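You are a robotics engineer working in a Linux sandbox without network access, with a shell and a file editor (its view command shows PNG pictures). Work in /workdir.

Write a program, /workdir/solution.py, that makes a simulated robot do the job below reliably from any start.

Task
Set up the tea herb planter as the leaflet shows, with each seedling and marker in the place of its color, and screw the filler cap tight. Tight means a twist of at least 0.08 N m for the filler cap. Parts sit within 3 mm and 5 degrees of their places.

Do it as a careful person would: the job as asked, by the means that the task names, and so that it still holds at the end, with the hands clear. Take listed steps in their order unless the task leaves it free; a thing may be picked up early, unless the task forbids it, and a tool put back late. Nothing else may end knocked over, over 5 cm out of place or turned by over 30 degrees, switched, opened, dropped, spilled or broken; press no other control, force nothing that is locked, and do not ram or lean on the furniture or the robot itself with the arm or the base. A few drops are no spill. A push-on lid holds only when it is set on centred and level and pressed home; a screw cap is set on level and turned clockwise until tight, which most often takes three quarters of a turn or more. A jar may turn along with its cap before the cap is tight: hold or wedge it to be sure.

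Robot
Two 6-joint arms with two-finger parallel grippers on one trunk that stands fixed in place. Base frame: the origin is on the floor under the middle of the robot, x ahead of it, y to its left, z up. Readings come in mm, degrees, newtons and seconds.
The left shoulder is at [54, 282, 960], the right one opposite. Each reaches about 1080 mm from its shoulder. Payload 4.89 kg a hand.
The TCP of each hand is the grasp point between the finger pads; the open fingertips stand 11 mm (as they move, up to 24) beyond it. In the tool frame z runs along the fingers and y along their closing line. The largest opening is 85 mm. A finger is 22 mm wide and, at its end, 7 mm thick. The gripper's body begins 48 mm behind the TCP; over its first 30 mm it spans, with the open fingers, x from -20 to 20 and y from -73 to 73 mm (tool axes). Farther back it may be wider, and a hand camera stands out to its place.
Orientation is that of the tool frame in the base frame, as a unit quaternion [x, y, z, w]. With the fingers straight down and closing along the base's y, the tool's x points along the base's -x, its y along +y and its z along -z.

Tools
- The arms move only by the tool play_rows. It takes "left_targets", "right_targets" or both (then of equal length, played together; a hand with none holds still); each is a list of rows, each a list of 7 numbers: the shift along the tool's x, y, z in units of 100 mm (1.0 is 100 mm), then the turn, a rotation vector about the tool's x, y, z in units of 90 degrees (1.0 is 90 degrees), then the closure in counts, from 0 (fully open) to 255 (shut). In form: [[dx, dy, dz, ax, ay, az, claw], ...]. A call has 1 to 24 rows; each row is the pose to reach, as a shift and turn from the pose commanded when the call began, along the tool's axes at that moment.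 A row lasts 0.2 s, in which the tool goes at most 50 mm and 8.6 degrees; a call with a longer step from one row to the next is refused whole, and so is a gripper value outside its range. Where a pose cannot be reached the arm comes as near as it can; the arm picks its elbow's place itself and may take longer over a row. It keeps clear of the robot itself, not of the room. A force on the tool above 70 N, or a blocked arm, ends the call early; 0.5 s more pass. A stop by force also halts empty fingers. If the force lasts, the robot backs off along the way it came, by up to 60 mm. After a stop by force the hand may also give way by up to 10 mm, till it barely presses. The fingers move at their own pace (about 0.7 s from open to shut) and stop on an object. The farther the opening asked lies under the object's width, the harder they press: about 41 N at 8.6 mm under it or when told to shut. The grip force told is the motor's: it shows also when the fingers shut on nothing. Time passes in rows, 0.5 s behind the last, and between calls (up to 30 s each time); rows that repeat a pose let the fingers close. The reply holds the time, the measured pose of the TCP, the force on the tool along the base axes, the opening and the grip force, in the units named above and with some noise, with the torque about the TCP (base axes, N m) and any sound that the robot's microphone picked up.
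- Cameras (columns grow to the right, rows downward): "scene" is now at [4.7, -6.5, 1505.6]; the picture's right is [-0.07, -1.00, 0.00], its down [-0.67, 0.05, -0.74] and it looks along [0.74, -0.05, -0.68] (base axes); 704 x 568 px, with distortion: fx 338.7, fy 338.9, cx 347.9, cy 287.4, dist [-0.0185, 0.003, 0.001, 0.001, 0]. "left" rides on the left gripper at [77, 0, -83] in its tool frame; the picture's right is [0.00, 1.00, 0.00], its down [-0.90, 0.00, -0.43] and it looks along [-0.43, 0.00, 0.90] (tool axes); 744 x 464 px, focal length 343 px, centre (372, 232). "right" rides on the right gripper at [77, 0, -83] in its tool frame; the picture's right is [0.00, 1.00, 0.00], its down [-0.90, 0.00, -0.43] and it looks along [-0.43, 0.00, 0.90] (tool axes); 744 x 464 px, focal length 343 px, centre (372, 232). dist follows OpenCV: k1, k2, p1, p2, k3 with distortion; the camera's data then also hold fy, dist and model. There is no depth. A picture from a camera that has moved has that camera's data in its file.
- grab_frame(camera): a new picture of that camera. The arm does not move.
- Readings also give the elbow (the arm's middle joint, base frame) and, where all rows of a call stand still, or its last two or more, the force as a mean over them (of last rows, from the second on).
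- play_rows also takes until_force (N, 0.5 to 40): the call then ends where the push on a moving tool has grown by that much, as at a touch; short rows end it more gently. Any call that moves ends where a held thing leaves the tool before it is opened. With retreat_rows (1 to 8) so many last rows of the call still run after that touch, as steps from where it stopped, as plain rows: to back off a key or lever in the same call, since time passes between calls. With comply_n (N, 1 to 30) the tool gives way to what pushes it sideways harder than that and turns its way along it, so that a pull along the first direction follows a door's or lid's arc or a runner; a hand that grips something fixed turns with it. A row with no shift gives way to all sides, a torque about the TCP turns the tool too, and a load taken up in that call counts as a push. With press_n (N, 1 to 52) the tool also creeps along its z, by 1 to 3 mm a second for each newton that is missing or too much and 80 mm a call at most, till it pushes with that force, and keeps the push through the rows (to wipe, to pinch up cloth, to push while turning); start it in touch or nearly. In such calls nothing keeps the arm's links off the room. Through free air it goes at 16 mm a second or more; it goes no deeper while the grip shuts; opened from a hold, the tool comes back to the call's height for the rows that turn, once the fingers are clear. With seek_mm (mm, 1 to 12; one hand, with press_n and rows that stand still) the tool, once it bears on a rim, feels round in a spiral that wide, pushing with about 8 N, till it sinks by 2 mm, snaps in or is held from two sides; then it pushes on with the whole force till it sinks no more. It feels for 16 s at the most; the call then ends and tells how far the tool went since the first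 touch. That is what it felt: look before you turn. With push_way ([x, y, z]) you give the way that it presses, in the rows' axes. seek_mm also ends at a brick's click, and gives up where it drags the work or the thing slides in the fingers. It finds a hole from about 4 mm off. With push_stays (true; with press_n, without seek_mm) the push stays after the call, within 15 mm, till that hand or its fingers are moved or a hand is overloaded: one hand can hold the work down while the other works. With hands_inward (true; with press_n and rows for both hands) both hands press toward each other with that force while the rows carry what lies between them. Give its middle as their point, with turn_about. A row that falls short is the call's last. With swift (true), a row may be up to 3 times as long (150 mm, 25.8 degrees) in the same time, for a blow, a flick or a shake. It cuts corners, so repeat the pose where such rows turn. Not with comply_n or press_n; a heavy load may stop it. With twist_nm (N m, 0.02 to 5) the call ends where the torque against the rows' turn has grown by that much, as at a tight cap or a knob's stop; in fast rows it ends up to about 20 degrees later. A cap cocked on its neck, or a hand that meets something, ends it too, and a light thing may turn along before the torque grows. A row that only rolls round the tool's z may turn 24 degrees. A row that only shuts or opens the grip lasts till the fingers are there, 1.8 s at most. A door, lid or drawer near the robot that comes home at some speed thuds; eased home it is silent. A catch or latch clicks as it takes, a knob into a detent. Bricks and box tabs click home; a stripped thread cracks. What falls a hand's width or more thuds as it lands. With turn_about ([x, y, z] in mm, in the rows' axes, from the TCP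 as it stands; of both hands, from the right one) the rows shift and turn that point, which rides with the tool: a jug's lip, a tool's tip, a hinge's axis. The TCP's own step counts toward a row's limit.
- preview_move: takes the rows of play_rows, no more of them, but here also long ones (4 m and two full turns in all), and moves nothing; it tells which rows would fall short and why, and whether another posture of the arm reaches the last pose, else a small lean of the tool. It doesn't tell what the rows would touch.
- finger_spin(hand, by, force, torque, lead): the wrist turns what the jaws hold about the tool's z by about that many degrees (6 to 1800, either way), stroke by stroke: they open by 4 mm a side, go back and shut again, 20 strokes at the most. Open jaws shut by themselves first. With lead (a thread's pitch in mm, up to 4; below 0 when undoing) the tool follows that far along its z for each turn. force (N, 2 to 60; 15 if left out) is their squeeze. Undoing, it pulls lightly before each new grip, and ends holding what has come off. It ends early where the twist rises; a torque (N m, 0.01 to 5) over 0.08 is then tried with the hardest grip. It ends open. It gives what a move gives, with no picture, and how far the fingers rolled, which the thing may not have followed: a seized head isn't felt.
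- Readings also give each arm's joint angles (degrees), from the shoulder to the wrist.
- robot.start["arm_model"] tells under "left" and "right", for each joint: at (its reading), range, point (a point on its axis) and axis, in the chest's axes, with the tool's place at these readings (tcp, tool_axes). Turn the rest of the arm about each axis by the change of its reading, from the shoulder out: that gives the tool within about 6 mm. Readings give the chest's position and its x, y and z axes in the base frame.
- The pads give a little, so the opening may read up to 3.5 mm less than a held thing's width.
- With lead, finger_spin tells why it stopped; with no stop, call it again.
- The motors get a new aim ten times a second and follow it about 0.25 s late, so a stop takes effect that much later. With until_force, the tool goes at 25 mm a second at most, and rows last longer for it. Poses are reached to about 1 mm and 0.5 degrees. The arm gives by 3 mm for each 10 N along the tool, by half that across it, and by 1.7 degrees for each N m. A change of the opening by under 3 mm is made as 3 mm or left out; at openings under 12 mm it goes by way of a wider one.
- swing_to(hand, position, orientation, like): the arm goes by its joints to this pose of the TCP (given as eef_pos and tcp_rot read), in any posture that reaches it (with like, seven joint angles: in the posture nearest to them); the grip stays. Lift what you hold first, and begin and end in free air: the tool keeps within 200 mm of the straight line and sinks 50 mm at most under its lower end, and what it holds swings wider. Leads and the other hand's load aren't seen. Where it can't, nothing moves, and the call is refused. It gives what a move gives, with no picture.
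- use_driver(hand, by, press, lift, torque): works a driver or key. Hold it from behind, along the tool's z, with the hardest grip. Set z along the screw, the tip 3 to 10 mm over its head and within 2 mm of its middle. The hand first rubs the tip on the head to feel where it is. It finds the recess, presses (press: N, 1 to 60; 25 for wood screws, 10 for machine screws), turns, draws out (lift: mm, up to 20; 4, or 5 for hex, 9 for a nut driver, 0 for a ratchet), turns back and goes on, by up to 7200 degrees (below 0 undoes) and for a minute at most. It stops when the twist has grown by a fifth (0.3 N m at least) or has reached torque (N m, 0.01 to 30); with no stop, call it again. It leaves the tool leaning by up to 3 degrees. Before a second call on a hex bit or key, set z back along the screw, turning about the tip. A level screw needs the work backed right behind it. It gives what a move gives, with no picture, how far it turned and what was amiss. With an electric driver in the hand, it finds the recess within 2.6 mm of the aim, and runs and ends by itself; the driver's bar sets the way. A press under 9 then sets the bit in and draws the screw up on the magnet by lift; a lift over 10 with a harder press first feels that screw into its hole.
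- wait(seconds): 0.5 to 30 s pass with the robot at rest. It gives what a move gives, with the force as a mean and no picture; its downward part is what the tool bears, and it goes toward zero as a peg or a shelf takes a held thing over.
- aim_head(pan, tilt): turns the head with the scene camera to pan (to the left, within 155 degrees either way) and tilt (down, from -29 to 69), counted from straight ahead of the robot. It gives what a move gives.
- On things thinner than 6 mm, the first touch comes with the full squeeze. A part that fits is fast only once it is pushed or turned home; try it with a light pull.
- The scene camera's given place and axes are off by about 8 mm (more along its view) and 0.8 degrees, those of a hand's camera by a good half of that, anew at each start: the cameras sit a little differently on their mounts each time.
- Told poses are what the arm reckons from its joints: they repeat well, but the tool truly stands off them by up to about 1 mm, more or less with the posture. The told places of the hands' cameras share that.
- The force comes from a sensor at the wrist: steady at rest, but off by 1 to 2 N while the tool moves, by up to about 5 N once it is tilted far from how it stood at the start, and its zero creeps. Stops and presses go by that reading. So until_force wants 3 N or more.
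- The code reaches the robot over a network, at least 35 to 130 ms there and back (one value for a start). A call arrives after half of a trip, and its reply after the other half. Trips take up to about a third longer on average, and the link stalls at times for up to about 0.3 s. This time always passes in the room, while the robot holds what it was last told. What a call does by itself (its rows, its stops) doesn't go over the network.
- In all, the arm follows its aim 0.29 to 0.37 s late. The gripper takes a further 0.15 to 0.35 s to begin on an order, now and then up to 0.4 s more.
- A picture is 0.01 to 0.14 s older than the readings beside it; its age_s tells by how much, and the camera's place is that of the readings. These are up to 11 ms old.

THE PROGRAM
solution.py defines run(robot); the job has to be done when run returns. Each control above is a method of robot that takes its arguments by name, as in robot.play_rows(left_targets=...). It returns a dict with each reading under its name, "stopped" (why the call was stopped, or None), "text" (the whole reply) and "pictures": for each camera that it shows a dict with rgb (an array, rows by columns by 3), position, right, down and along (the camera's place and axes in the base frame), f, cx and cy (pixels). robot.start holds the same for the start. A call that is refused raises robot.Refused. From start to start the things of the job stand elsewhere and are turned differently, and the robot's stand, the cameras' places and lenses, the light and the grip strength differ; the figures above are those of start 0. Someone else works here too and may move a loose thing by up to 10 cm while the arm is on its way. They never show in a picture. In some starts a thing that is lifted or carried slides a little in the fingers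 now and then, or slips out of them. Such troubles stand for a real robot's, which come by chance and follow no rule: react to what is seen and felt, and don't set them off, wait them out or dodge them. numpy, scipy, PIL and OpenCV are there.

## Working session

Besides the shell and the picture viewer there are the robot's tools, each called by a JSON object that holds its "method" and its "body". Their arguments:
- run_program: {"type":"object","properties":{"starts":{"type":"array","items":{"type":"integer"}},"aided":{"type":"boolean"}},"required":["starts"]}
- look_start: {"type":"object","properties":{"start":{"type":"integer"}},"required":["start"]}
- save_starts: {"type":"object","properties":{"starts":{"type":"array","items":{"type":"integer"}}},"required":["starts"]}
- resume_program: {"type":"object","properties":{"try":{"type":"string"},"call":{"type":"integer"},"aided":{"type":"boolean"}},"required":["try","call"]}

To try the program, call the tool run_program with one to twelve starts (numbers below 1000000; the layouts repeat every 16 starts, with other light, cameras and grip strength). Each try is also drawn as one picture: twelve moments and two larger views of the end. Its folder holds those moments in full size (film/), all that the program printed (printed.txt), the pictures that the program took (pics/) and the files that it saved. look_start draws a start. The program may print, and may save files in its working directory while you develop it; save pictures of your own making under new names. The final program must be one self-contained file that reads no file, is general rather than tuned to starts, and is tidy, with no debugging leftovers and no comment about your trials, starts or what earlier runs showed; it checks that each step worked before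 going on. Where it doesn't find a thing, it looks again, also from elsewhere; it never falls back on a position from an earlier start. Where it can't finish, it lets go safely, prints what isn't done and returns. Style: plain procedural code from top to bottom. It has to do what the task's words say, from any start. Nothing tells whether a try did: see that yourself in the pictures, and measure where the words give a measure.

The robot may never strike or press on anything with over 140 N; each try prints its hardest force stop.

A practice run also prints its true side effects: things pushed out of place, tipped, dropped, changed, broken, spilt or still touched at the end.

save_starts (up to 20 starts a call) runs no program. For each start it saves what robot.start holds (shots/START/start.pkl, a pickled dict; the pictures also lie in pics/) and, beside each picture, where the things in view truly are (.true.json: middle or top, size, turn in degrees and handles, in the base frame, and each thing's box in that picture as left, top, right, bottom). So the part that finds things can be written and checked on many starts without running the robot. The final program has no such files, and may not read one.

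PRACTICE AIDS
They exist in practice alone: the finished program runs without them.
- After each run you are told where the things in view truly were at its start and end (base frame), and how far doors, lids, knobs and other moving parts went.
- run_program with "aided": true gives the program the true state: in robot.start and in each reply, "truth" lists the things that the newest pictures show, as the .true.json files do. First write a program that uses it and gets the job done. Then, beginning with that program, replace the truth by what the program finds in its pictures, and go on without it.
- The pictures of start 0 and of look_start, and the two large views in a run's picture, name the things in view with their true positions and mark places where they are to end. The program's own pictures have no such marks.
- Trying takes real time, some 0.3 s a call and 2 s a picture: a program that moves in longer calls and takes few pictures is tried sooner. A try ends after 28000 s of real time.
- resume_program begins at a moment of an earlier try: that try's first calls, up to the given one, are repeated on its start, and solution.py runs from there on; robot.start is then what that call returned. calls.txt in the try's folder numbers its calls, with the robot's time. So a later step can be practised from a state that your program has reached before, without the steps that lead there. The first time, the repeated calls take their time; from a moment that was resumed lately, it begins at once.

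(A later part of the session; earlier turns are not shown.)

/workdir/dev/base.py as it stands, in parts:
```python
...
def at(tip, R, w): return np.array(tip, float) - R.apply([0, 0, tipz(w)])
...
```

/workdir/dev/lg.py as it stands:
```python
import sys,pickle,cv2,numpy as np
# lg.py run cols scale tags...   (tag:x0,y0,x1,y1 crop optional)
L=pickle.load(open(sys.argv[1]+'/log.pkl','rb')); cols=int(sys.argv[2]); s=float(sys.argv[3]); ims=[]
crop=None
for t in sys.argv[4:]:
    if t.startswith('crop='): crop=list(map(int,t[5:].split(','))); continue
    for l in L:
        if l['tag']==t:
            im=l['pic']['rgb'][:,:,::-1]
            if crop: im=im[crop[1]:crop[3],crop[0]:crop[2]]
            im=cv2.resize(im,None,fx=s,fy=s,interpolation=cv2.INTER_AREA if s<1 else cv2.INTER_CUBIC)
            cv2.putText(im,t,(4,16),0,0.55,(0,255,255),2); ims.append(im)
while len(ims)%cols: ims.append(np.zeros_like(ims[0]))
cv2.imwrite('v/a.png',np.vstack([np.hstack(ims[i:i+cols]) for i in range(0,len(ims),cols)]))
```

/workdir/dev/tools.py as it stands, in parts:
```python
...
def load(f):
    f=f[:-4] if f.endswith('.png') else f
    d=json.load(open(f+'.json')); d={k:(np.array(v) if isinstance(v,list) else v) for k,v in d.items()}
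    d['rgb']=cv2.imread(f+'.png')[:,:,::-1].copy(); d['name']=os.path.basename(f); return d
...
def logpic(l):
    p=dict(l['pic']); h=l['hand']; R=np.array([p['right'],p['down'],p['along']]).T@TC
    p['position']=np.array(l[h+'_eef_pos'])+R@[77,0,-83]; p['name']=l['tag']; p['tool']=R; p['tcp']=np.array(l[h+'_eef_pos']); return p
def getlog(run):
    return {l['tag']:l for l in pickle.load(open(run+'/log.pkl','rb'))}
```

```bash
cd /workdir; cat solution.py; cat dev/m2.py; cat dev/grid.py; ls shots/0 shots/0/pics; cat shots/0/pics/*scene*.true.json | head -c 3000
```

```text
import numpy as np, cv2, pickle, time
from scipy.spatial.transform import Rotation as Rot

CAM_AT = np.array([77.0, 0.0, -83.0])
CAM_ALONG = np.array([-0.431, 0.0, 0.902])
S = {}

def down(yaw=0.0, pitch=0.0):
    """Fingers down, turned by yaw about the vertical, tipped forward by pitch."""
    return Rot.from_euler('z', yaw, degrees=True) * Rot.from_euler('y', -pitch, degrees=True) * Rot.from_quat([0, 1, 0, 0])

def init(robot):
    S['r'] = robot; S['last'] = robot.start
    for h in ('left', 'right'):
        S[h] = dict(p=np.array(robot.start[h + '_eef_pos'], float), R=Rot.from_quat(robot.start[h + '_tcp_rot']), claw=0)

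def rows_to(h, p, R, claw, step=45, astep=8, n=None):
    p0, R0 = S[h]['p'], S[h]['R']
    d = R0.inv().apply(np.array(p, float) - p0); rv = (R0.inv() * R).as_rotvec(degrees=True)
    n = n or max(1, int(np.ceil(max(np.linalg.norm(d) / step, np.linalg.norm(rv) / astep))))
    return [list(d * k / n / 100) + list(rv * k / n / 90) + [claw] for k in range(1, n + 1)]

def go(h, p=None, R=None, claw=None, step=45, hold=1, **kw):
    p = S[h]['p'] if p is None else np.array(p, float)
    R = S[h]['R'] if R is None else R
    claw = S[h]['claw'] if claw is None else claw
    rows = rows_to(h, p, R, claw, step)
    while len(rows) + hold > 24:
        k = 22 / len(rows)
        go(h, S[h]['p'] + k * (p - S[h]['p']), S[h]['R'] * Rot.from_rotvec(k * (S[h]['R'].inv() * R).as_rotvec()), claw, step, 0)
        rows = rows_to(h, p, R, claw, step)
    rows += [rows[-1]] * hold
    r = S['r'].play_rows(**{h + '_targets': rows}, **kw)
    S['last'] = r; S[h]['claw'] = claw
    err = np.array(r[h + '_eef_pos']) - p
    if r['stopped'] or np.linalg.norm(err) > 3:
        print('  go', h, 'at', r[h+'_eef_pos'], 'F', r[h+'_contact_force'], (r['stopped'] or 'SHORT')[:70])
        S[h]['p'] = np.array(r[h + '_eef_pos'], float); S[h]['R'] = Rot.from_quat(r[h + '_tcp_rot'])
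    else:
        S[h]['p'] = p; S[h]['R'] = R
    return r

def view(h, target, dist, yaw=0, pitch=0):
    R = down(yaw, pitch)
    p = np.array(target, float) - R.apply(CAM_ALONG * dist + CAM_AT)
    go(h, p, R)
    r = S['r'].grab_frame(camera=h)
    return r

def look(h, cam, target, up=(0, 0, 1), flip=False, tag=''):
    """Camera at cam looking at target; picture's down is along -up (or +up if flip)."""
    a = np.array(target, float) - cam; a /= np.linalg.norm(a)
    d = np.array(up, float) * (1 if flip else -1); d = d - a * (d @ a); d /= np.linalg.norm(d)
    Rc = np.array([np.cross(d, a), d, a]).T
    Tc = np.array([[0, 1, 0], [-0.902, 0, -0.431], [-0.431, 0, 0.902]]).T
    R = Rot.from_matrix(Rc @ Tc.T)
    go(h, np.array(cam, float) - R.apply(CAM_AT), R)
    return snap(h, tag)

def brief(r, h):
    return f"{h} p {r[h+'_eef_pos']} F {r[h+'_contact_force']} w {r[h+'_grip_width']} gf {r[h+'_grip_force']}"

def extra(r):
    return [l for l in r['text'].split('\n') if not l.startswith(('left', 'right', 'clock', 'chest', 'head', 'stopped'))]

def grip(h, claw):
    r = go(h, claw=claw, hold=1)
    print('grip', claw, brief(r, h), extra(r))
    return r

def W(mm): return int(round(np.clip(255 * (1 - mm / 85), 0, 255)))
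def snap(h, tag=''):
    r = S['r'].grab_frame(camera=h); p = r['pictures'][h]; l = S['last']
    S.setdefault('log', []).append(dict(tag=tag, hand=h, pic=p, **{k: l[k] for k in l if k.startswith(('left', 'right'))}))
    pickle.dump(S['log'], open('log.pkl', 'wb'))
    return p
def tipz(w): return np.interp(w, [0, 11, 25, 38.5, 52.4, 65, 85], [24.1, 24.4, 24.1, 23, 21, 18, 11])
def at(tip, R, w): return np.array(tip, float) - R.apply([0, 0, tipz(w)])
def lower(h, dz, f=4):
    r = go(h, S[h]['p'] - [0, 0, dz], step=3, until_force=f, hold=0)
    return r
def up(h, dz): return go(h, S[h]['p'] + [0, 0, dz])

def turn(h, p, yaw, lean, w=85):
    y0, l0 = S[h].get('yl', (0, 0)); n = int(abs(yaw - y0) // 100) + 1; p0 = S[h]['p']
    for k in range(1, n + 1):
        go(h, p0 + (np.array(p) - p0) * k / n, down(y0 + (yaw - y0) * k / n, l0 + (lean - l0) * k / n), W(w))
    S[h]['yl'] = (yaw, lean)
def aim(h, target, dist, yaw, lean, tag):
    R = down(yaw, lean); a = R.apply([-0.52, 0, 0.854]) if 0 else R.apply([-0.30, 0, 0.954])
    turn(h, np.array(target, float) - a * dist - R.apply(CAM_AT), yaw, lean); snap(h, tag)
def run(robot):
    init(robot); T = {}
    for t in robot.start['truth']: T.setdefault(t['name'], []).append(t)
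    pickle.dump(T, open('truth.pkl', 'wb'))
    D = np.array(T['planter deck'][0]['centre'][:2] + [756.])
    turn('right', [620, -400, 1040], 0, 0)
    h = 'left'
    turn(h, [740, 200, 1040], 0, 0); snap(h, 'L1')
    turn(h, [860, 260, 1000], 0, 14); snap(h, 'L2')
    for n, zt, w in (('net pot', 784, 60), ('filler strainer', 765, 52)):
        turn(h, T[n][0]['centre'][:2] + [zt + 22 + 70], 0, 0, w); snap(h, 'hover ' + n)
    turn(h, [750, 200, 950], 0, 0)
    aim(h, D + [0, 40, 0], 240, 0, 15, 'Lc1')
    aim(h, D + [0, 60, 0], 230, 70, 0, 'Lc2')
    aim(h, D + [0, 90, 0], 200, -30, 0, 'Lc3')
    aim(h, D + [0, 20, 0], 240, -110, 0, 'Lc4')
    turn(h, [800, 250, 950], -165, -10)
    for k, t in enumerate(sorted(T['seedling dome'], key=lambda t: t['centre'][0])[1:]):
        x, y = t['centre'][:2]; psi = np.degrees(np.arctan2(y - 420, x - 60)) + 8.5
        R = down(psi - 180 + 12, -45)
        turn(h, np.array([x, y, 790]) - R.apply([0, 0, 85]), psi - 168, -45, 68); snap(h, f'hover dome{k}')
    turn(h, [800, 300, 950], -165, -30); turn(h, [650, 400, 1040], -90, 0)
    h = 'right'
    turn(h, [760, -280, 1040], 0, 0); snap(h, 'R1')
    turn(h, [830, -200, 1000], 0, 14); snap(h, 'R2')
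    t = T['mint marker'][0]
    turn(h, t['centre'][:2] + [900], t['yaw'] + 180, 0, 25); snap(h, 'hover marker')
    t = T['hibiscus seedling'][0]
    turn(h, t['centre'][:2] + [900], t['yaw'] + 90, 0, 50); snap(h, 'hover seedling')
    turn(h, [750, -250, 950], 0, 0)
    aim(h, D + [0, -40, 0], 240, 0, 15, 'Rc1')
    aim(h, D + [0, -60, 0], 230, -70, 0, 'Rc2')
    aim(h, D + [0, -90, 0], 200, 30, 0, 'Rc3')
    aim(h, D + [0, -20, 0], 240, 110, 0, 'Rc4')
import sys,warnings; sys.path.insert(0,'dev'); warnings.simplefilter('ignore')
from tools import *
P='runs/004_start0/pics/'
pics=[load(P+n) for n in '003_left 006_left 008_left 011_left 014_left 016_left 020_right 022_right 025_right 027_right 030_right 032_right'.split()]
pics+=[load(P+n) for n in '000_left 000_right 097_right'.split()]+[load('runs/003_start0/pics/'+n) for n in '019_left 030_right 033_right 035_right 037_right'.split()]
names='x y z yaw hx hy h0 h1 h2 h3 hv hr sv shx shy gx gy gr'.split()
g0=np.array([746,-75,756,1,65,180,137,68,-1,-70,8,20.5,-44,2.8,6.5,-37,-138,7.3])
def model(g):
    d=dict(zip(names,g)); L=[box(0,0,0,d['hx'],d['hy'],10,30,10)]
    for k in range(4):
        L.append(circle(d['hv'],d[f'h{k}'],0,d['hr'],24,-1)); L.append(box(d['sv'],d[f'h{k}'],0,d['shx'],d['shy'],1,4,2,-1))
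    L.append(circle(d['gx'],d['gy'],0,d['gr'],12,-1))
    X,N=cat(L); R=Rot.from_euler('z',d['yaw'],degrees=True)
    return R.apply(X)+g[:3],R.apply(N)
def meas(p,X,N,c,reach):
    uv,n=imnormals(p,X,N,c); g=p['rgb'].astype(np.float32).min(2)
    s=np.arange(-reach,reach+.01,.25); pr=samp(g,uv[:,None]+n[:,None]*s[None,:,None]-n[:,None]*.5)-samp(g,uv[:,None]+n[:,None]*s[None,:,None]+n[:,None]*.5)
    k=pr.argmax(1); o,_=pose(p,c); away=((X-o)*N).sum(1)/np.linalg.norm(X-o,axis=1)
    ok=fingers_mask(p,uv)&(pr.max(1)>12)&(k>0)&(k<len(s)-1)&(away>(0.03 if reach<5 else -1))
    w=np.clip(pr-pr.max(1,keepdims=True)*.6,0,None)*(abs(s[None]-s[k][:,None])<2); off=(w*s).sum(1)/(w.sum(1)+1e-9)
    return ok,uv+n*off[:,None],n
X,N=model(g0); obs=[]
for p in pics:
    c=np.zeros(6)
    for reach in (20,14,8,4,3):
        ok,t,n=meas(p,X,N,c,reach)
        c=least_squares(lambda c:np.r_[((proj(p,X[ok],c)-t[ok])*n[ok]).sum(1),c*[.05,.05,.05,.5,.5,.5]],c,loss='soft_l1',f_scale=.5).x
    obs.append((p,ok,t,n))

for LENS in (1000,.01):
    q=np.r_[g0,np.zeros(20)]
    def cof(p,q): return q[18:26] if 'left' in p['name'] else q[26:34]
    def res(q,split=False):
        g=q[:18].copy(); XR,N=model(g); g[:4]+=q[34:]; XL,N=model(g)
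        r=[((proj(p,(XL if 'left' in p['name'] else XR)[ok],cof(p,q))-t[ok])*n[ok]).sum(1) for p,ok,t,n in obs]
        return r if split else np.r_[np.concatenate(r),q[[24,25,32,33]]*LENS]
    sol=least_squares(res,q,loss='soft_l1',f_scale=.3); q=sol.x
    print(len(sol.fun),np.round(np.median(abs(sol.fun)),3))
    print(dict(zip(names,np.round(q[:18],2).tolist())),np.round(q[18:26],2),np.round(q[26:34],2),np.round(q[34:],2))
    print([round(float(np.median(abs(r))),2) for r in res(q,True)])
    if LENS>1: np.save('dev/cal0.npy',q[18:])
import sys, cv2, numpy as np, os
# grid.py out cols scale files...
cols=int(sys.argv[2]); s=float(sys.argv[3]); ims=[]
for f in sys.argv[4:]:
    im=cv2.imread(f); im=cv2.resize(im,(int(744*s),int(464*s)),interpolation=cv2.INTER_AREA if s<1 else cv2.INTER_CUBIC)
    cv2.putText(im,os.path.basename(f)[:-4],(4,16),0,0.55,(0,255,255),2); ims.append(im)
while len(ims)%cols: ims.append(np.zeros_like(ims[0]))
cv2.imwrite(sys.argv[1],np.vstack([np.hstack(ims[i:i+cols]) for i in range(0,len(ims),cols)]))
shots/0:
pics
start.pkl

shots/0/pics:
000_left.json
000_left.png
000_left.true.json
000_right.json
000_right.png
000_right.true.json
000_scene.json
000_scene.png
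000_scene.true.json
{"time_s": 0.0, "things": [{"name": "planter trough", "centre": [953.0, -47.0, 776.0], "size": [360.0, 130.0, 72.0], "yaw": -91.0, "tilt": 0, "foot_top_z": [740.0, 812.0], "box": [290, 234, 400, 276]}, {"name": "planter deck", "centre": [746.0, -75.0, 758.0], "size": [360.0, 130.0, 36.0], "yaw": -89.0, "tilt": 0, "foot_top_z": [740.0, 776.0], "box": [299, 282, 420, 322]}, {"name": "filler strainer", "centre": [765.0, 356.0, 760.0], "size": [33.0, 33.0, 40.0], "yaw": -127.0, "tilt": 0, "foot_top_z": [740.0, 780.0], "box": [211, 296, 223, 309]}, {"name": "net pot", "centre": [720.0, 181.0, 766.0], "size": [54.0, 54.0, 53.0], "yaw": -98.0, "tilt": 0, "foot_top_z": [740.0, 793.0], "box": [263, 297, 281, 318]}, {"name": "net pot", "centre": [706.0, 289.0, 766.0], "size": [54.0, 54.0, 53.0], "yaw": -87.0, "tilt": 0, "foot_top_z": [740.0, 793.0], "box": [224, 302, 244, 323]}, {"name": "net pot", "centre": [800.0, 172.0, 766.0], "size": [54.0, 54.0, 53.0], "yaw": -100.0, "tilt": 0, "foot_top_z": [740.0, 793.0], "box": [269, 279, 286, 299]}, {"name": "net pot", "centre": [790.0, 263.0, 766.0], "size": [54.0, 54.0, 53.0], "yaw": -92.0, "tilt": 0, "foot_top_z": [740.0, 793.0], "box": [238, 282, 256, 302]}, {"name": "mint seedling", "centre": [840.0, -329.0, 784.0], "size": [31.0, 31.0, 78.0], "yaw": -95.0, "tilt": 0, "foot_top_z": [745.0, 823.0], "box": [429, 258, 440, 277]}, {"name": "chamomile seedling", "centre": [728.0, -319.0, 784.0], "size": [31.0, 31.0, 78.0], "yaw": -95.0, "tilt": 0, "foot_top_z": [745.0, 823.0], "box": [435, 282, 446, 302]}, {"name": "lavender seedling", "centre": [895.0, -333.0, 784.0], "size": [31.0, 31.0, 78.0], "yaw": -95.0, "tilt": 0, "foot_top_z": [745.0, 823.0], "box": [426, 248, 437, 267]}, {"name": "hibiscus seedling", "centre":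 [784.0, -324.0, 784.0], "size": [31.0, 31.0, 78.0], "yaw": -95.0, "tilt": 0, "foot_top_z": [745.0, 823.0], "box": [431, 271, 443, 289]}, {"name": "seedling dome", "centre": [891.0, 197.0, 763.0], "size": [50.0, 50.0, 47.0], "yaw": -98.0, "tilt": 0, "foot_top_z": [740.0, 787.0], "box": [266, 263, 282, 282]}, {"name": "seedling dome", "centre": [891.0, 294.0, 763.0], "size": [50.0, 50.0, 47.0], "yaw": -85.0, "tilt": 0, "foot_top_z": [740.0, 787.0], "box": [236, 264, 253, 283]}, {"name": "seedling dome", "centre": [1013.0, 182.0, 763.0], "size": [50.0, 50.0, 47.0], "yaw": -112.0, "tilt": 0, "foot_top_z": [740.0, 787.0], "box": [274, 242, 289, 259]}, {"name": "seedling dome", "centre": [1034.0, 302.0, 763.0], "size": [50.0, 50.0, 47.0], "yaw": -89.0, "tilt": 0, "foot_top_z": [740.0, 787.0], "box": [241, 240, 256, 257]}, {"name": "mint marker", "centre": [779.0, -387.0, 767.0], "size": [42.0, 5.0, 44.0], "yaw": -95.0, "tilt": 0, "foot_top_z": [745.0, 789.0], "box": [450, 280, 464, 287]}]}
```

```bash
cd /workdir; python3 dev/lg.py runs/009_start1 3 0.8 L1 L2 'hover net pot' 'hover filler strainer' Lc1 Lc2 Lc3 Lc4 'hover dome0' 'hover dome1' 'hover dome2' R1 R2 'hover marker' 'hover seedling' Rc1 Rc2 Rc3
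```

```text
(no output)
```

View /workdir/v/a.png

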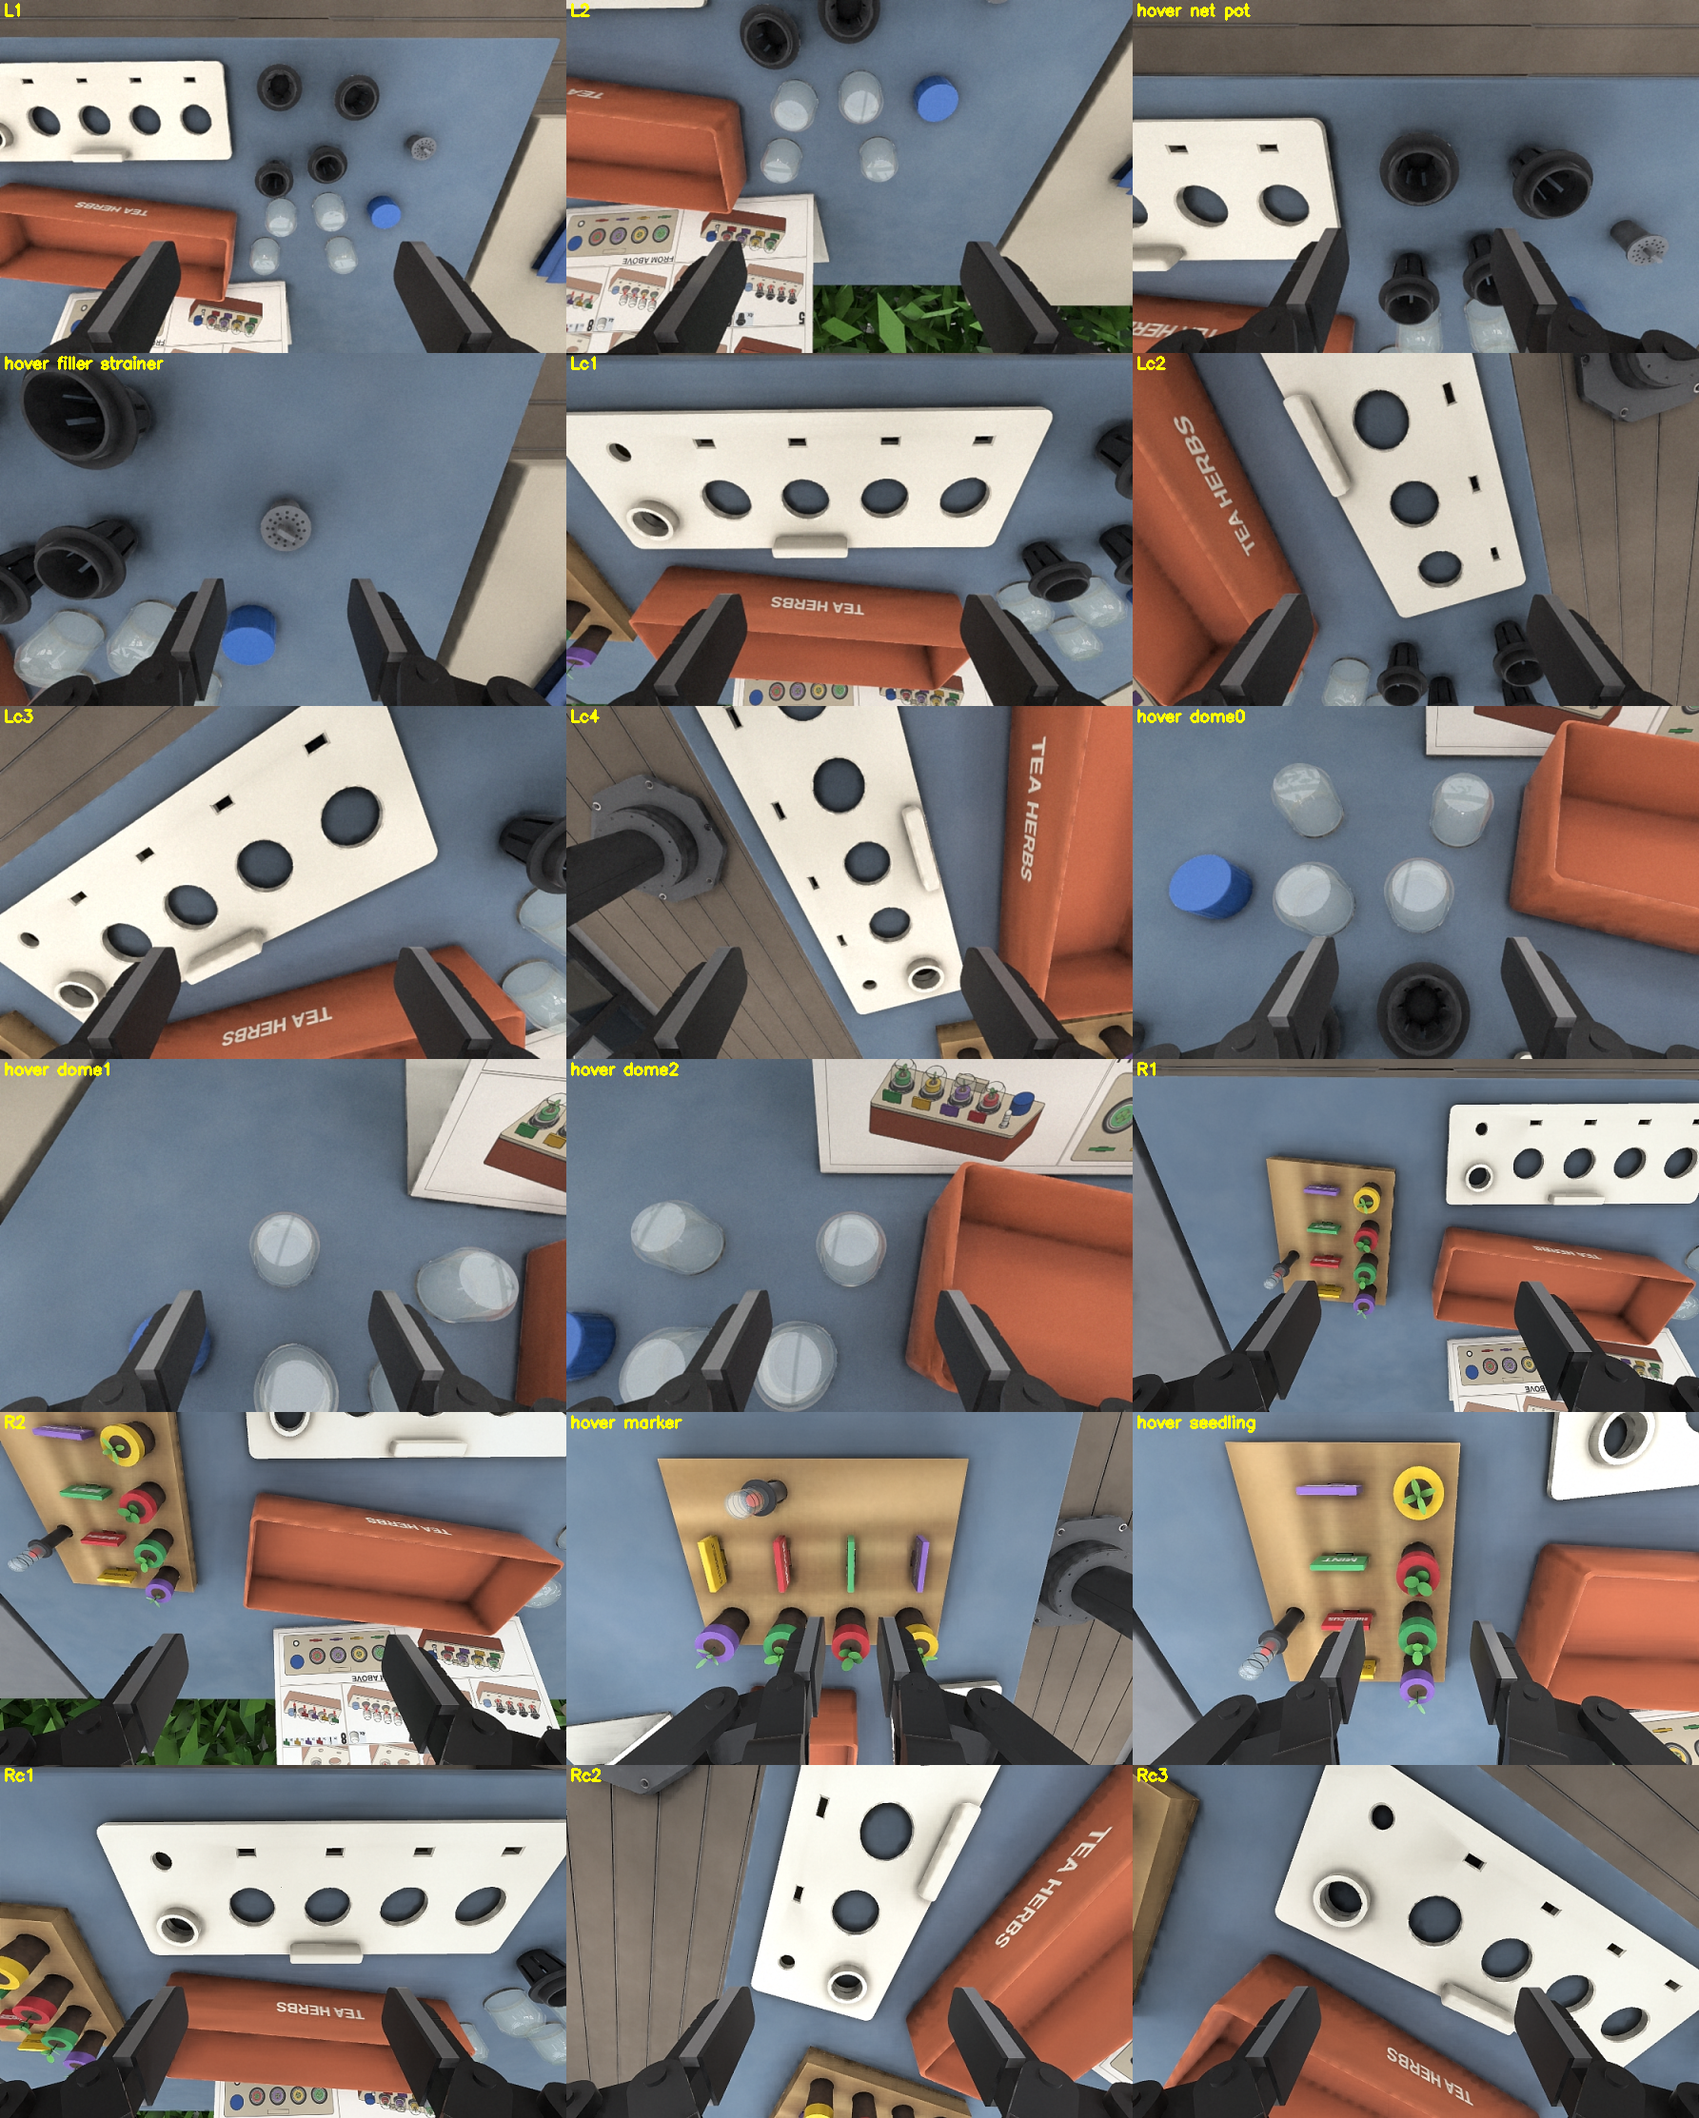

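```bash
cd /workdir; cat > dev/mx.py <<'E'
import sys,pickle,cv2,numpy as np
# mx.py cols scale runs(comma or glob) tags...
import glob
cols=int(sys.argv[1]); s=float(sys.argv[2]); ims=[]; crop=None
runs=[r for g in sys.argv[3].split(',') for r in sorted(glob.glob(g))]
for r in runs:
    L=pickle.load(open(r+'/log.pkl','rb'))
    for t in sys.argv[4:]:
        if t.startswith('crop='): crop=list(map(int,t[5:].split(','))); continue
        for l in L:
            if l['tag']==t:
                im=l['pic']['rgb'][:,:,::-1]
                if crop: im=im[crop[1]:crop[3],crop[0]:crop[2]]
                im=cv2.resize(im,None,fx=s,fy=s,interpolation=cv2.INTER_AREA if s<1 else cv2.INTER_CUBIC)
                cv2.putText(im,r.split('_')[-1]+' '+t,(4,16),0,0.5,(0,255,255),2); ims.append(im)
while len(ims)%cols: ims.append(np.zeros_like(ims[0]))
cv2.imwrite('v/a.png',np.vstack([np.hstack(ims[i:i+cols]) for i in range(0,len(ims),cols)]))
E
python3 dev/mx.py 4 0.6 'runs/009_start[2-8]' L1 'hover dome0' R1 'hover seedling'
```

```text
(no output)
```

View /workdir/v/a.png

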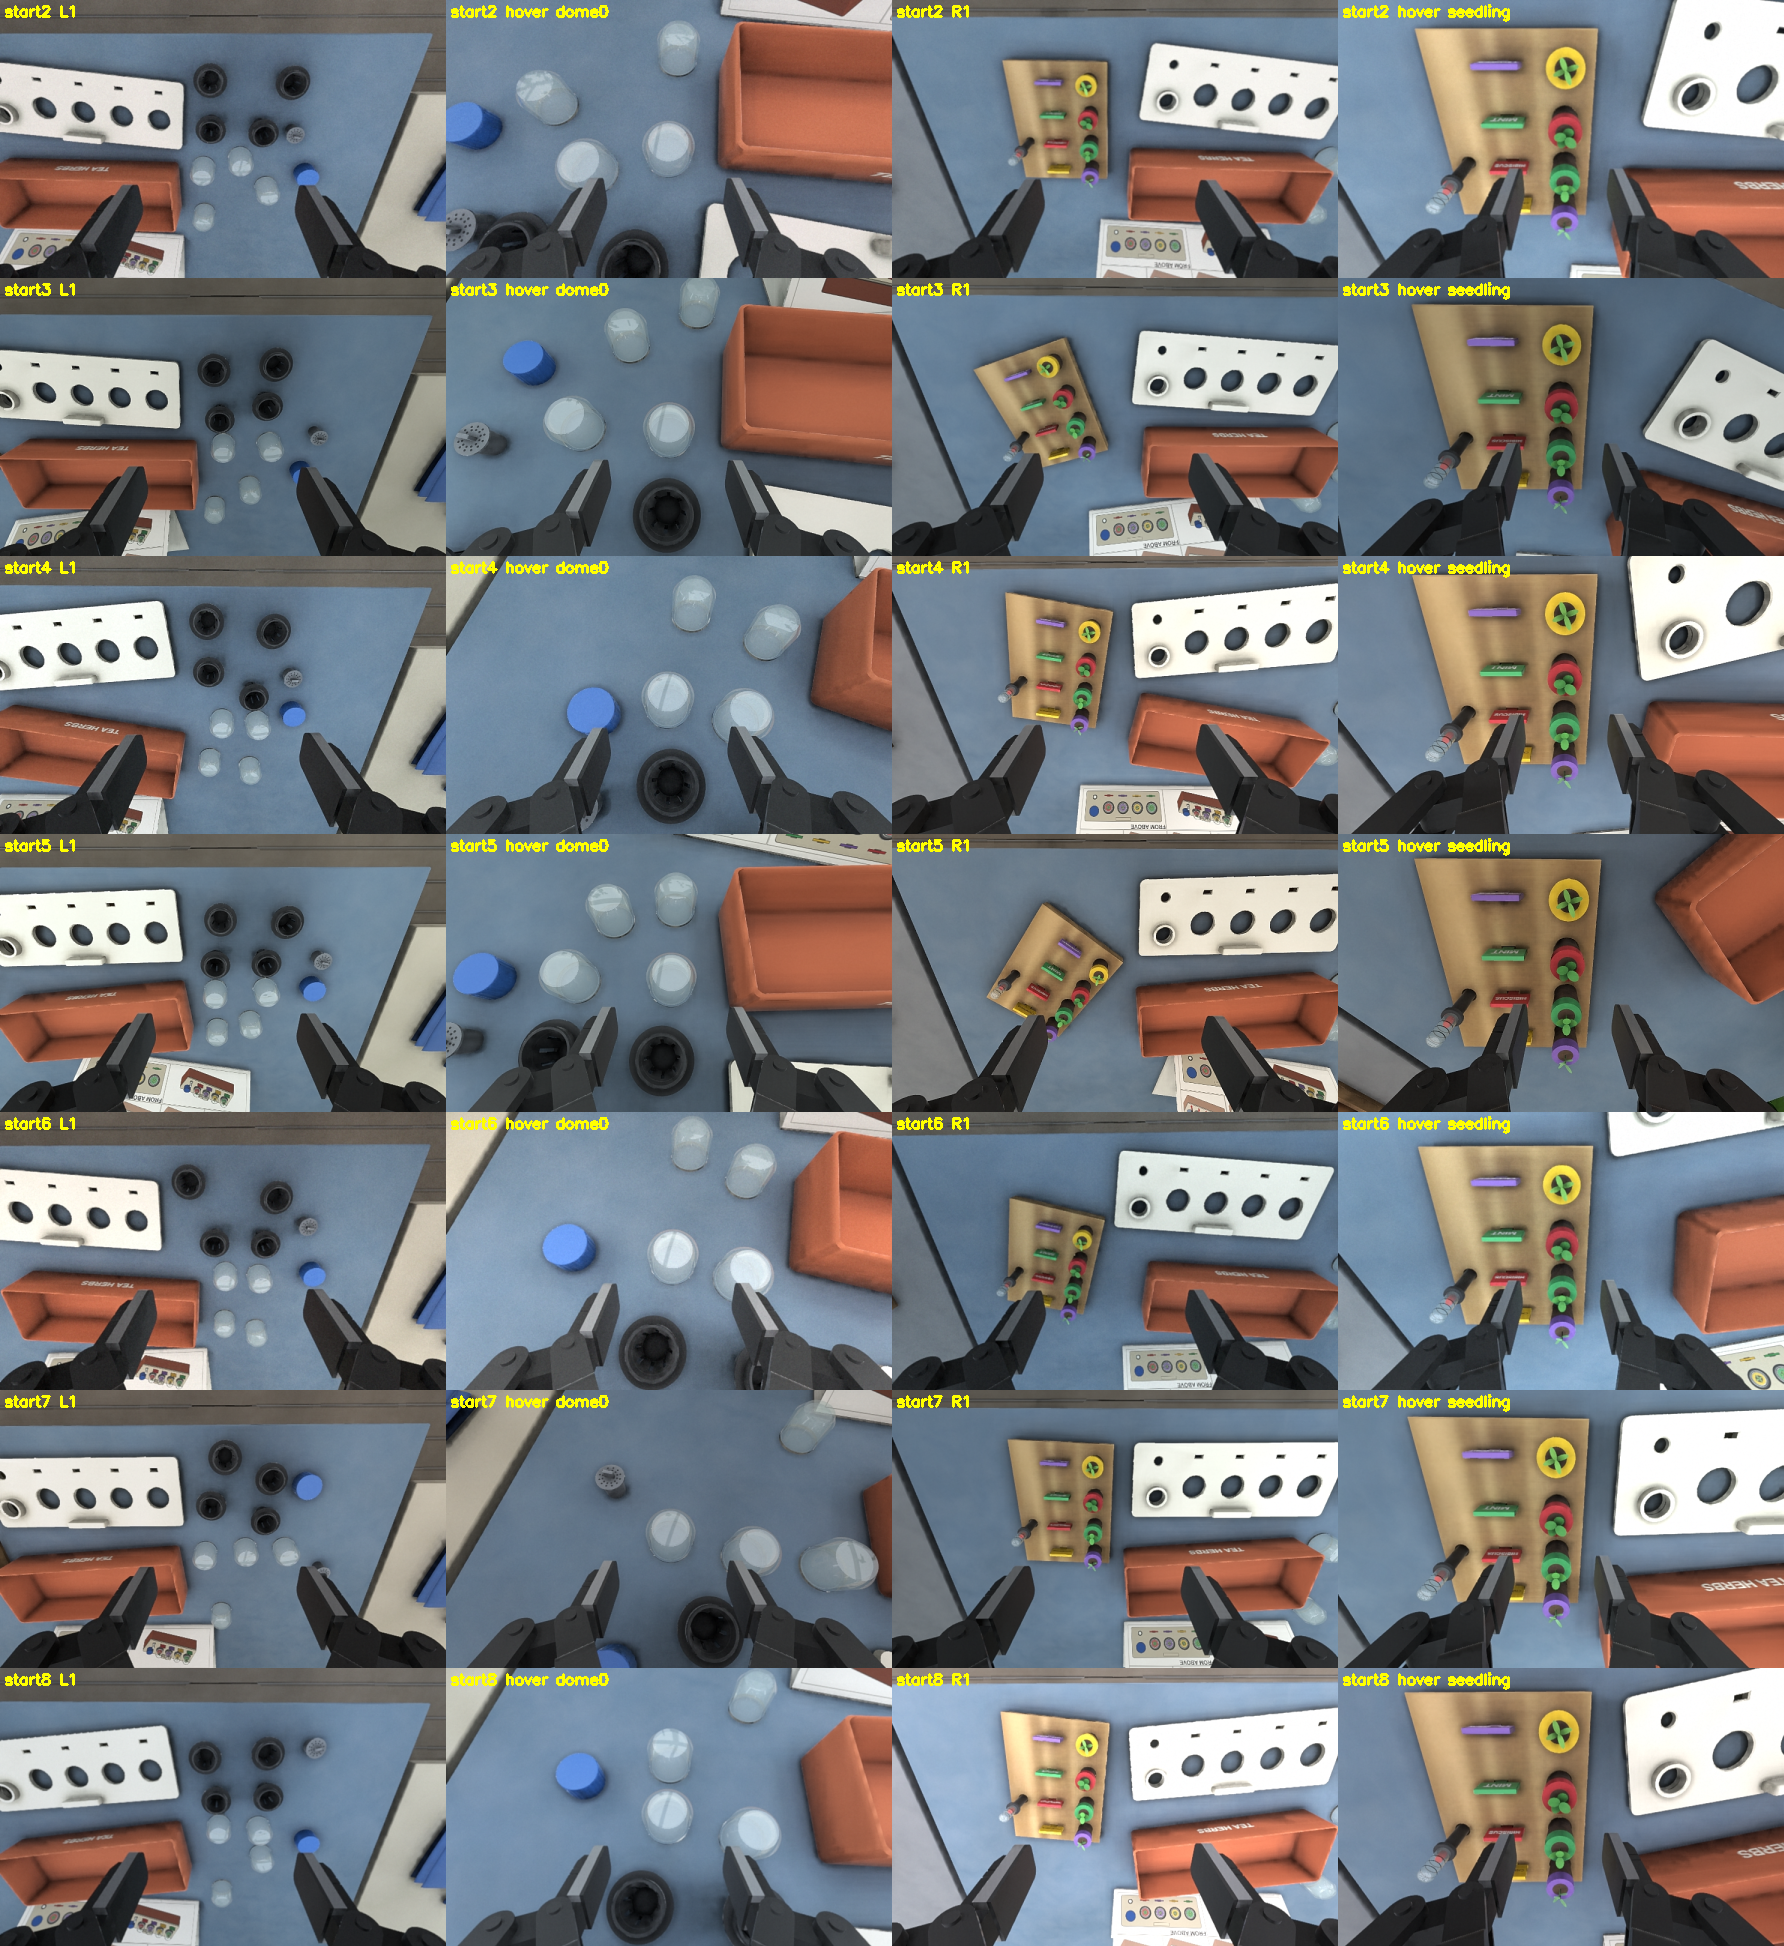

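```bash
cd /workdir; python3 - <<'E'
import sys; sys.path.insert(0,'dev')
from tools import *
for s in range(1,9):
    L=getlog(f'runs/009_start{s}')
    out=[]
    for t in ('L1','hover dome0','Lc1','R1','hover marker','Rc1'):
        im=L[t]['pic']['rgb'][::4,::4].reshape(-1,3).astype(float)+1
        m=(im[:,2]>1.15*im[:,0])&(im[:,2]<2.0*im[:,0])&(im[:,1]>im[:,0])&(im[:,2]>im[:,1])&(im[:,2]>50)
        out.append(f"{np.median(im[m],0).astype(int)} {m.mean():.2f}")
    print(s,*out)
L=getlog('runs/009_start3'); print(L['L1'].keys(), L['L1']['pic'].keys())
for t in L: print(t, L[t][L[t]['hand']+'_eef_pos'])
E
python3 dev/mx.py 3 0.6 'runs/009_start3' L1 L2 'hover net pot' 'hover filler strainer' Lc1 Lc2 Lc3 'hover dome0' 'hover dome1'; cat runs/009_start3/calls.txt | cut -c1-150 | head -30
```

```text
1 [107 123 141] 0.42 [102 117 135] 0.55 [ 95 108 123] 0.36 [105 124 145] 0.41 [121 143 165] 0.42 [ 99 116 134] 0.36
2 [102 123 143] 0.44 [107 128 150] 0.54 [ 79  95 113] 0.41 [107 131 154] 0.41 [133 160 187] 0.33 [ 86 104 123] 0.37
3 [ 86 106 123] 0.43 [ 96 119 137] 0.57 [ 99 121 140] 0.44 [ 99 122 142] 0.44 [109 134 157] 0.40 [ 92 114 134] 0.38
4 [105 129 151] 0.46 [109 134 155] 0.72 [101 122 143] 0.42 [114 133 152] 0.39 [120 140 158] 0.32 [116 135 154] 0.34
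5 [104 126 144] 0.41 [100 121 138] 0.54 [ 89 107 122] 0.41 [105 121 136] 0.41 [110 126 140] 0.46 [ 93 106 118] 0.36
6 [110 128 148] 0.44 [128 150 171] 0.61 [ 95 110 127] 0.39 [ 94 116 137] 0.50 [118 149 176] 0.52 [105 131 156] 0.42
7 [102 120 138] 0.42 [ 96 113 131] 0.65 [ 87 102 118] 0.40 [ 98 118 138] 0.42 [102 123 143] 0.29 [ 92 111 130] 0.36
8 [ 99 122 145] 0.45 [117 143 169] 0.73 [ 88 107 129] 0.45 [151 176 205] 0.41 [136 158 183] 0.30 [100 116 137] 0.34
dict_keys(['tag', 'hand', 'pic', 'left_eef_pos', 'left_tcp_rot', 'left_contact_force', 'left_wrist_torque', 'left_grip_width', 'left_grip_force', 'left_joint angles', 'left_elbow', 'right_eef_pos', 'right_tcp_rot', 'right_contact_force', 'right_wrist_torque', 'right_grip_width', 'right_grip_force', 'right_joint angles', 'right_elbow', "left joints allow a turn about the tool's z of"]) dict_keys(['position', 'right', 'down', 'along', 'f', 'cx', 'cy', 'age_s', 'rgb'])
L1 [740.4, 200.0, 1040.0]
L2 [860.4, 260.3, 999.9]
hover net pot [732.7, 184.9, 875.8]
hover filler strainer [867.0, 387.6, 857.2]
Lc1 [744.9, -22.2, 898.4]
Lc2 [780.7, 5.0, 892.8]
Lc3 [792.5, 18.7, 864.0]
Lc4 [776.4, -47.5, 901.4]
hover dome0 [837.4, 193.4, 850.3]
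hover dome1 [952.0, 250.3, 850.1]
hover dome2 [1014.3, 172.0, 850.0]
R1 [759.7, -279.7, 1039.8]
R2 [830.3, -199.8, 999.6]
hover marker [824.0, -425.9, 900.4]
hover seedling [804.3, -366.2, 899.8]
Rc1 [745.1, -102.6, 898.1]
Rc2 [780.9, -130.9, 892.4]
Rc3 [792.9, -144.9, 863.7]
Rc4 [776.4, -78.1, 901.6]
1 1.8 s play_rows
2 3.3 s play_rows
3 3.4 s grab_frame
4 5.2 s play_rows
5 5.2 s grab_frame
6 7.2 s play_rows
7 7.3 s grab_frame
8 9.4 s play_rows
9 9.5 s grab_frame
10 11.7 s play_rows
11 13.8 s play_rows
12 13.9 s grab_frame
13 16.6 s play_rows
14 16.7 s grab_frame
15 19.1 s play_rows
16 21.4 s play_rows
17 21.5 s grab_frame
18 24.5 s play_rows
19 24.6 s grab_frame
20 26.9 s play_rows
21 28.9 s play_rows
22 28.9 s grab_frame
23 30.5 s play_rows
24 30.6 s grab_frame
25 32.4 s play_rows
26 32.4 s grab_frame
27 34.6 s play_rows
28 37.5 s play_rows
29 39.5 s play_rows
30 39.5 s grab_frame
```

View /workdir/v/a.png

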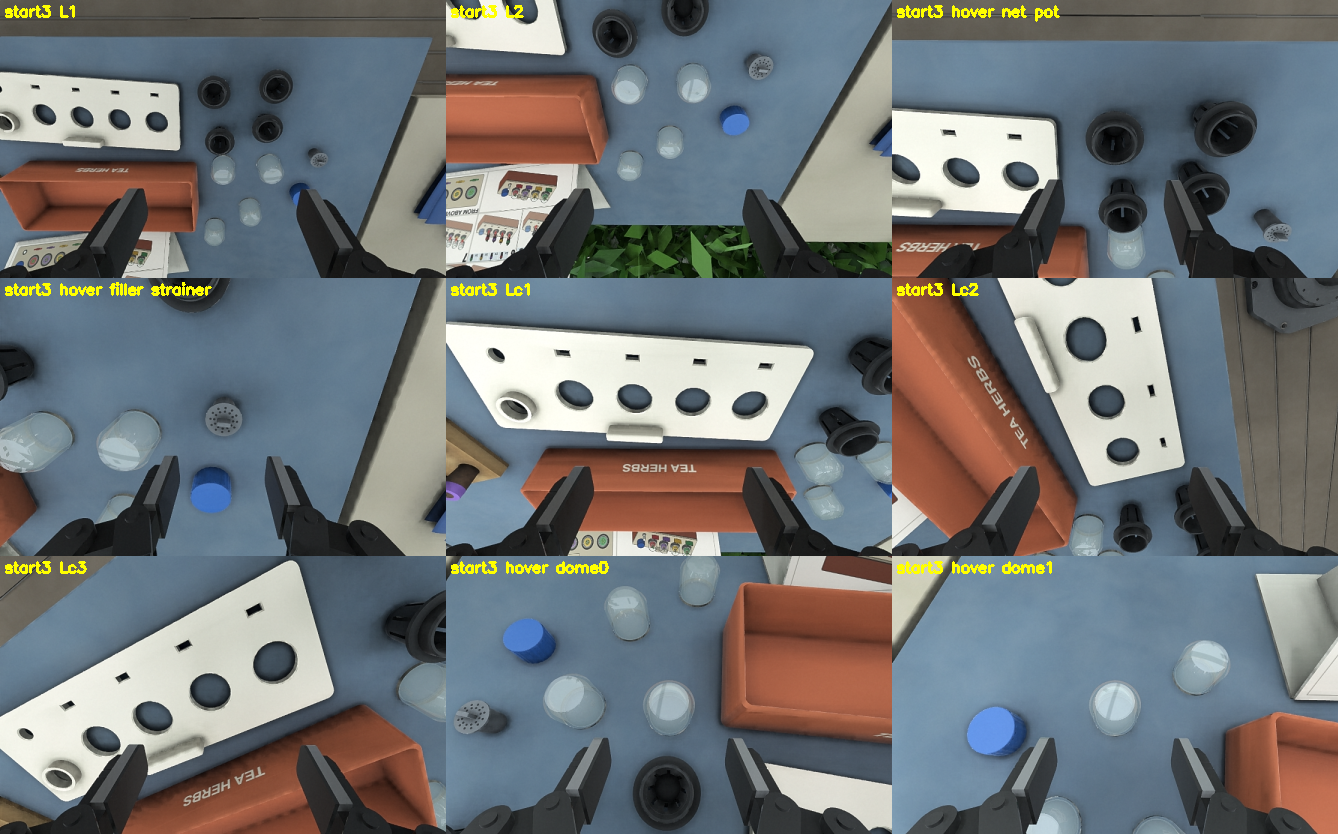

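```bash
cd /workdir; mkdir -p src; cat > src/a_geo.py <<'E'
import cv2
import numpy as np
from numpy.linalg import inv, norm
from scipy.optimize import least_squares
from scipy.spatial import ConvexHull
from scipy.spatial.transform import Rotation


# ---------------------------------------------------------------- poses and shapes

def pose(x=0.0, y=0.0, z=0.0, roll=0.0, pitch=0.0, yaw=0.0):
    """A 4 x 4 pose from a shift and a rotation vector in degrees."""
    T = np.eye(4)
    T[:3, :3] = Rotation.from_rotvec([roll, pitch, yaw], degrees=True).as_matrix()
    T[:3, 3] = x, y, z
    return T


def put(T, points):
    return np.asarray(points, float) @ T[:3, :3].T + T[:3, 3]


def turn_of(T):
    return Rotation.from_matrix(T[:3, :3]).as_rotvec(degrees=True)


def yaw_of(T):
    return np.degrees(np.arctan2(T[1, 0], T[0, 0]))


def wrap(angle):
    return (angle + 180) % 360 - 180


def fingers_down(yaw, lean=0.0):
    """The tool pointing down; with a positive lean the fingers point toward the yaw."""
    return pose(yaw=yaw) @ pose(pitch=180 - lean)


def lathe(*profile, at=(0, 0)):
    """Points on a round body, from its (radius, height) corners."""
    rings = [profile[0]]
    for a, b in zip(profile, profile[1:]):
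        rings += list(np.linspace(a, b, int(abs(b[1] - a[1]) // 5) + 2)[1:])
    a = np.linspace(0, 2 * np.pi, 40, endpoint=False)
    return np.vstack([np.c_[at[0] + r * np.cos(a), at[1] + r * np.sin(a), 0 * a + z] for r, z in rings])


def block(xs, ys, zs, step=4.0):
    """Points along the edges of a box, from its ranges."""
    axes = [np.linspace(a, b, int(np.ceil((b - a) / step)) + 1) for a, b in (xs, ys, zs)]
    grid = np.stack(np.meshgrid(*axes), -1).reshape(-1, 3)
    return grid[((grid == grid.min(0)) | (grid == grid.max(0))).sum(1) >= 2]
E
cat > dev/st1.py <<'E'
import sys; sys.path.insert(0,'dev')
from tools import *
L=getlog('runs/009_start3')
for t in ('Lc2','hover dome0','Rc3'):
    l=L[t]; h=l['hand']; p=logpic(l)
    print(l[h+'_tcp_rot'], Rot.from_matrix(p['tool']).as_quat(), l['pic']['right'], l['pic']['position'], l['pic']['f'], l['pic']['cx'], (Rot.from_quat(l[h+'_tcp_rot']).inv()*Rot.from_matrix(p['tool'])).as_rotvec(degrees=True))
print(L['L1']["left joints allow a turn about the tool's z of"])
T=pickle.load(open('runs/009_start3/truth.pkl','rb')); print(T.keys())
E
python3 dev/st1.py; ls runs/005_start0 runs/006_start0 runs/008_start0; python3 -c "
import pickle
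for r in '5','6','8': print(r,[l['tag'] for l in pickle.load(open('runs/00%s_start0/log.pkl'%r,'rb'))])"
```

```text
[-0.573, 0.82, 0.002, 0.0] [-5.72891501e-01  8.19629277e-01  1.76777144e-03  2.27409655e-04] [-0.9392  0.3436  0.0026] [754.2 -67.1 975.4] 343.2 372.0 [ 0.03665492 -0.00614283 -0.01419378]
[0.922, 0.045, 0.383, -0.02] [ 0.92219877  0.04477648  0.38355179 -0.02079713] [ 0.0985 -0.9951 -0.004 ] [833.2 193.1 962.9] 343.2 372.0 [0.07113745 0.05421924 0.05838481]
[-0.26, 0.966, 0.0, 0.002] [-2.59441806e-01  9.65754990e-01 -5.98689354e-04  2.62504453e-03] [-0.5011  0.8654 -0.0025] [ 726.7 -184.5  946.4] 343.2 372.0 [ 0.08499029 -0.05138899  0.05433188]
[180.0, -160.0]
dict_keys(['planter trough', 'planter deck', 'filler strainer', 'net pot', 'mint seedling', 'chamomile seedling', 'lavender seedling', 'hibiscus seedling', 'seedling dome', 'mint marker'])
runs/005_start0:
calls.txt
film
film.png
log.pkl
pics
printed.txt
solution.py

runs/006_start0:
calls.txt
film
film.png
log.pkl
pics
printed.txt
solution.py

runs/008_start0:
calls.txt
film
film.png
log.pkl
pics
printed.txt
solution.py
5 ['deck_above', 'deck_seated', 'deck_seated2', 'deck_seated3', 'a', 'strainer', 'cap', 'pot', 'b', 'seedling_above', 'seedling_around', 'seedling_gripped', 'seedling_held', 'seedling_side0', 'seedling_side90', 'marker_above', 'marker_around', 'marker_gripped', 'marker_held', 'marker_side0', 'marker_side90', 'gauge_above', 'gauge_around', 'gauge_gripped', 'gauge_held', 'gauge_side0', 'gauge_side90']
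6 ['strainer_above', 'strainer_held', 'strainer_placed', 'cap_above', 'cap_held', 'cap_placed', 'cap_right', 'cap_done', 'pot_above', 'pot_held', 'pot_placed', 'seed_26', 'seed_23', 'seed_held', 'seed_placed', 'dome_above', 'dome_48', 'dome_45', 'dome_held', 'dome_placed', 'marker_held', 'marker_placed', 'gauge_held', 'gauge_placed', 'end']
8 ['x', 'w5', 'w20', 'w40', 'w60', 'w85', 'edge', 'wrist', 'seeds', 'pots']
```

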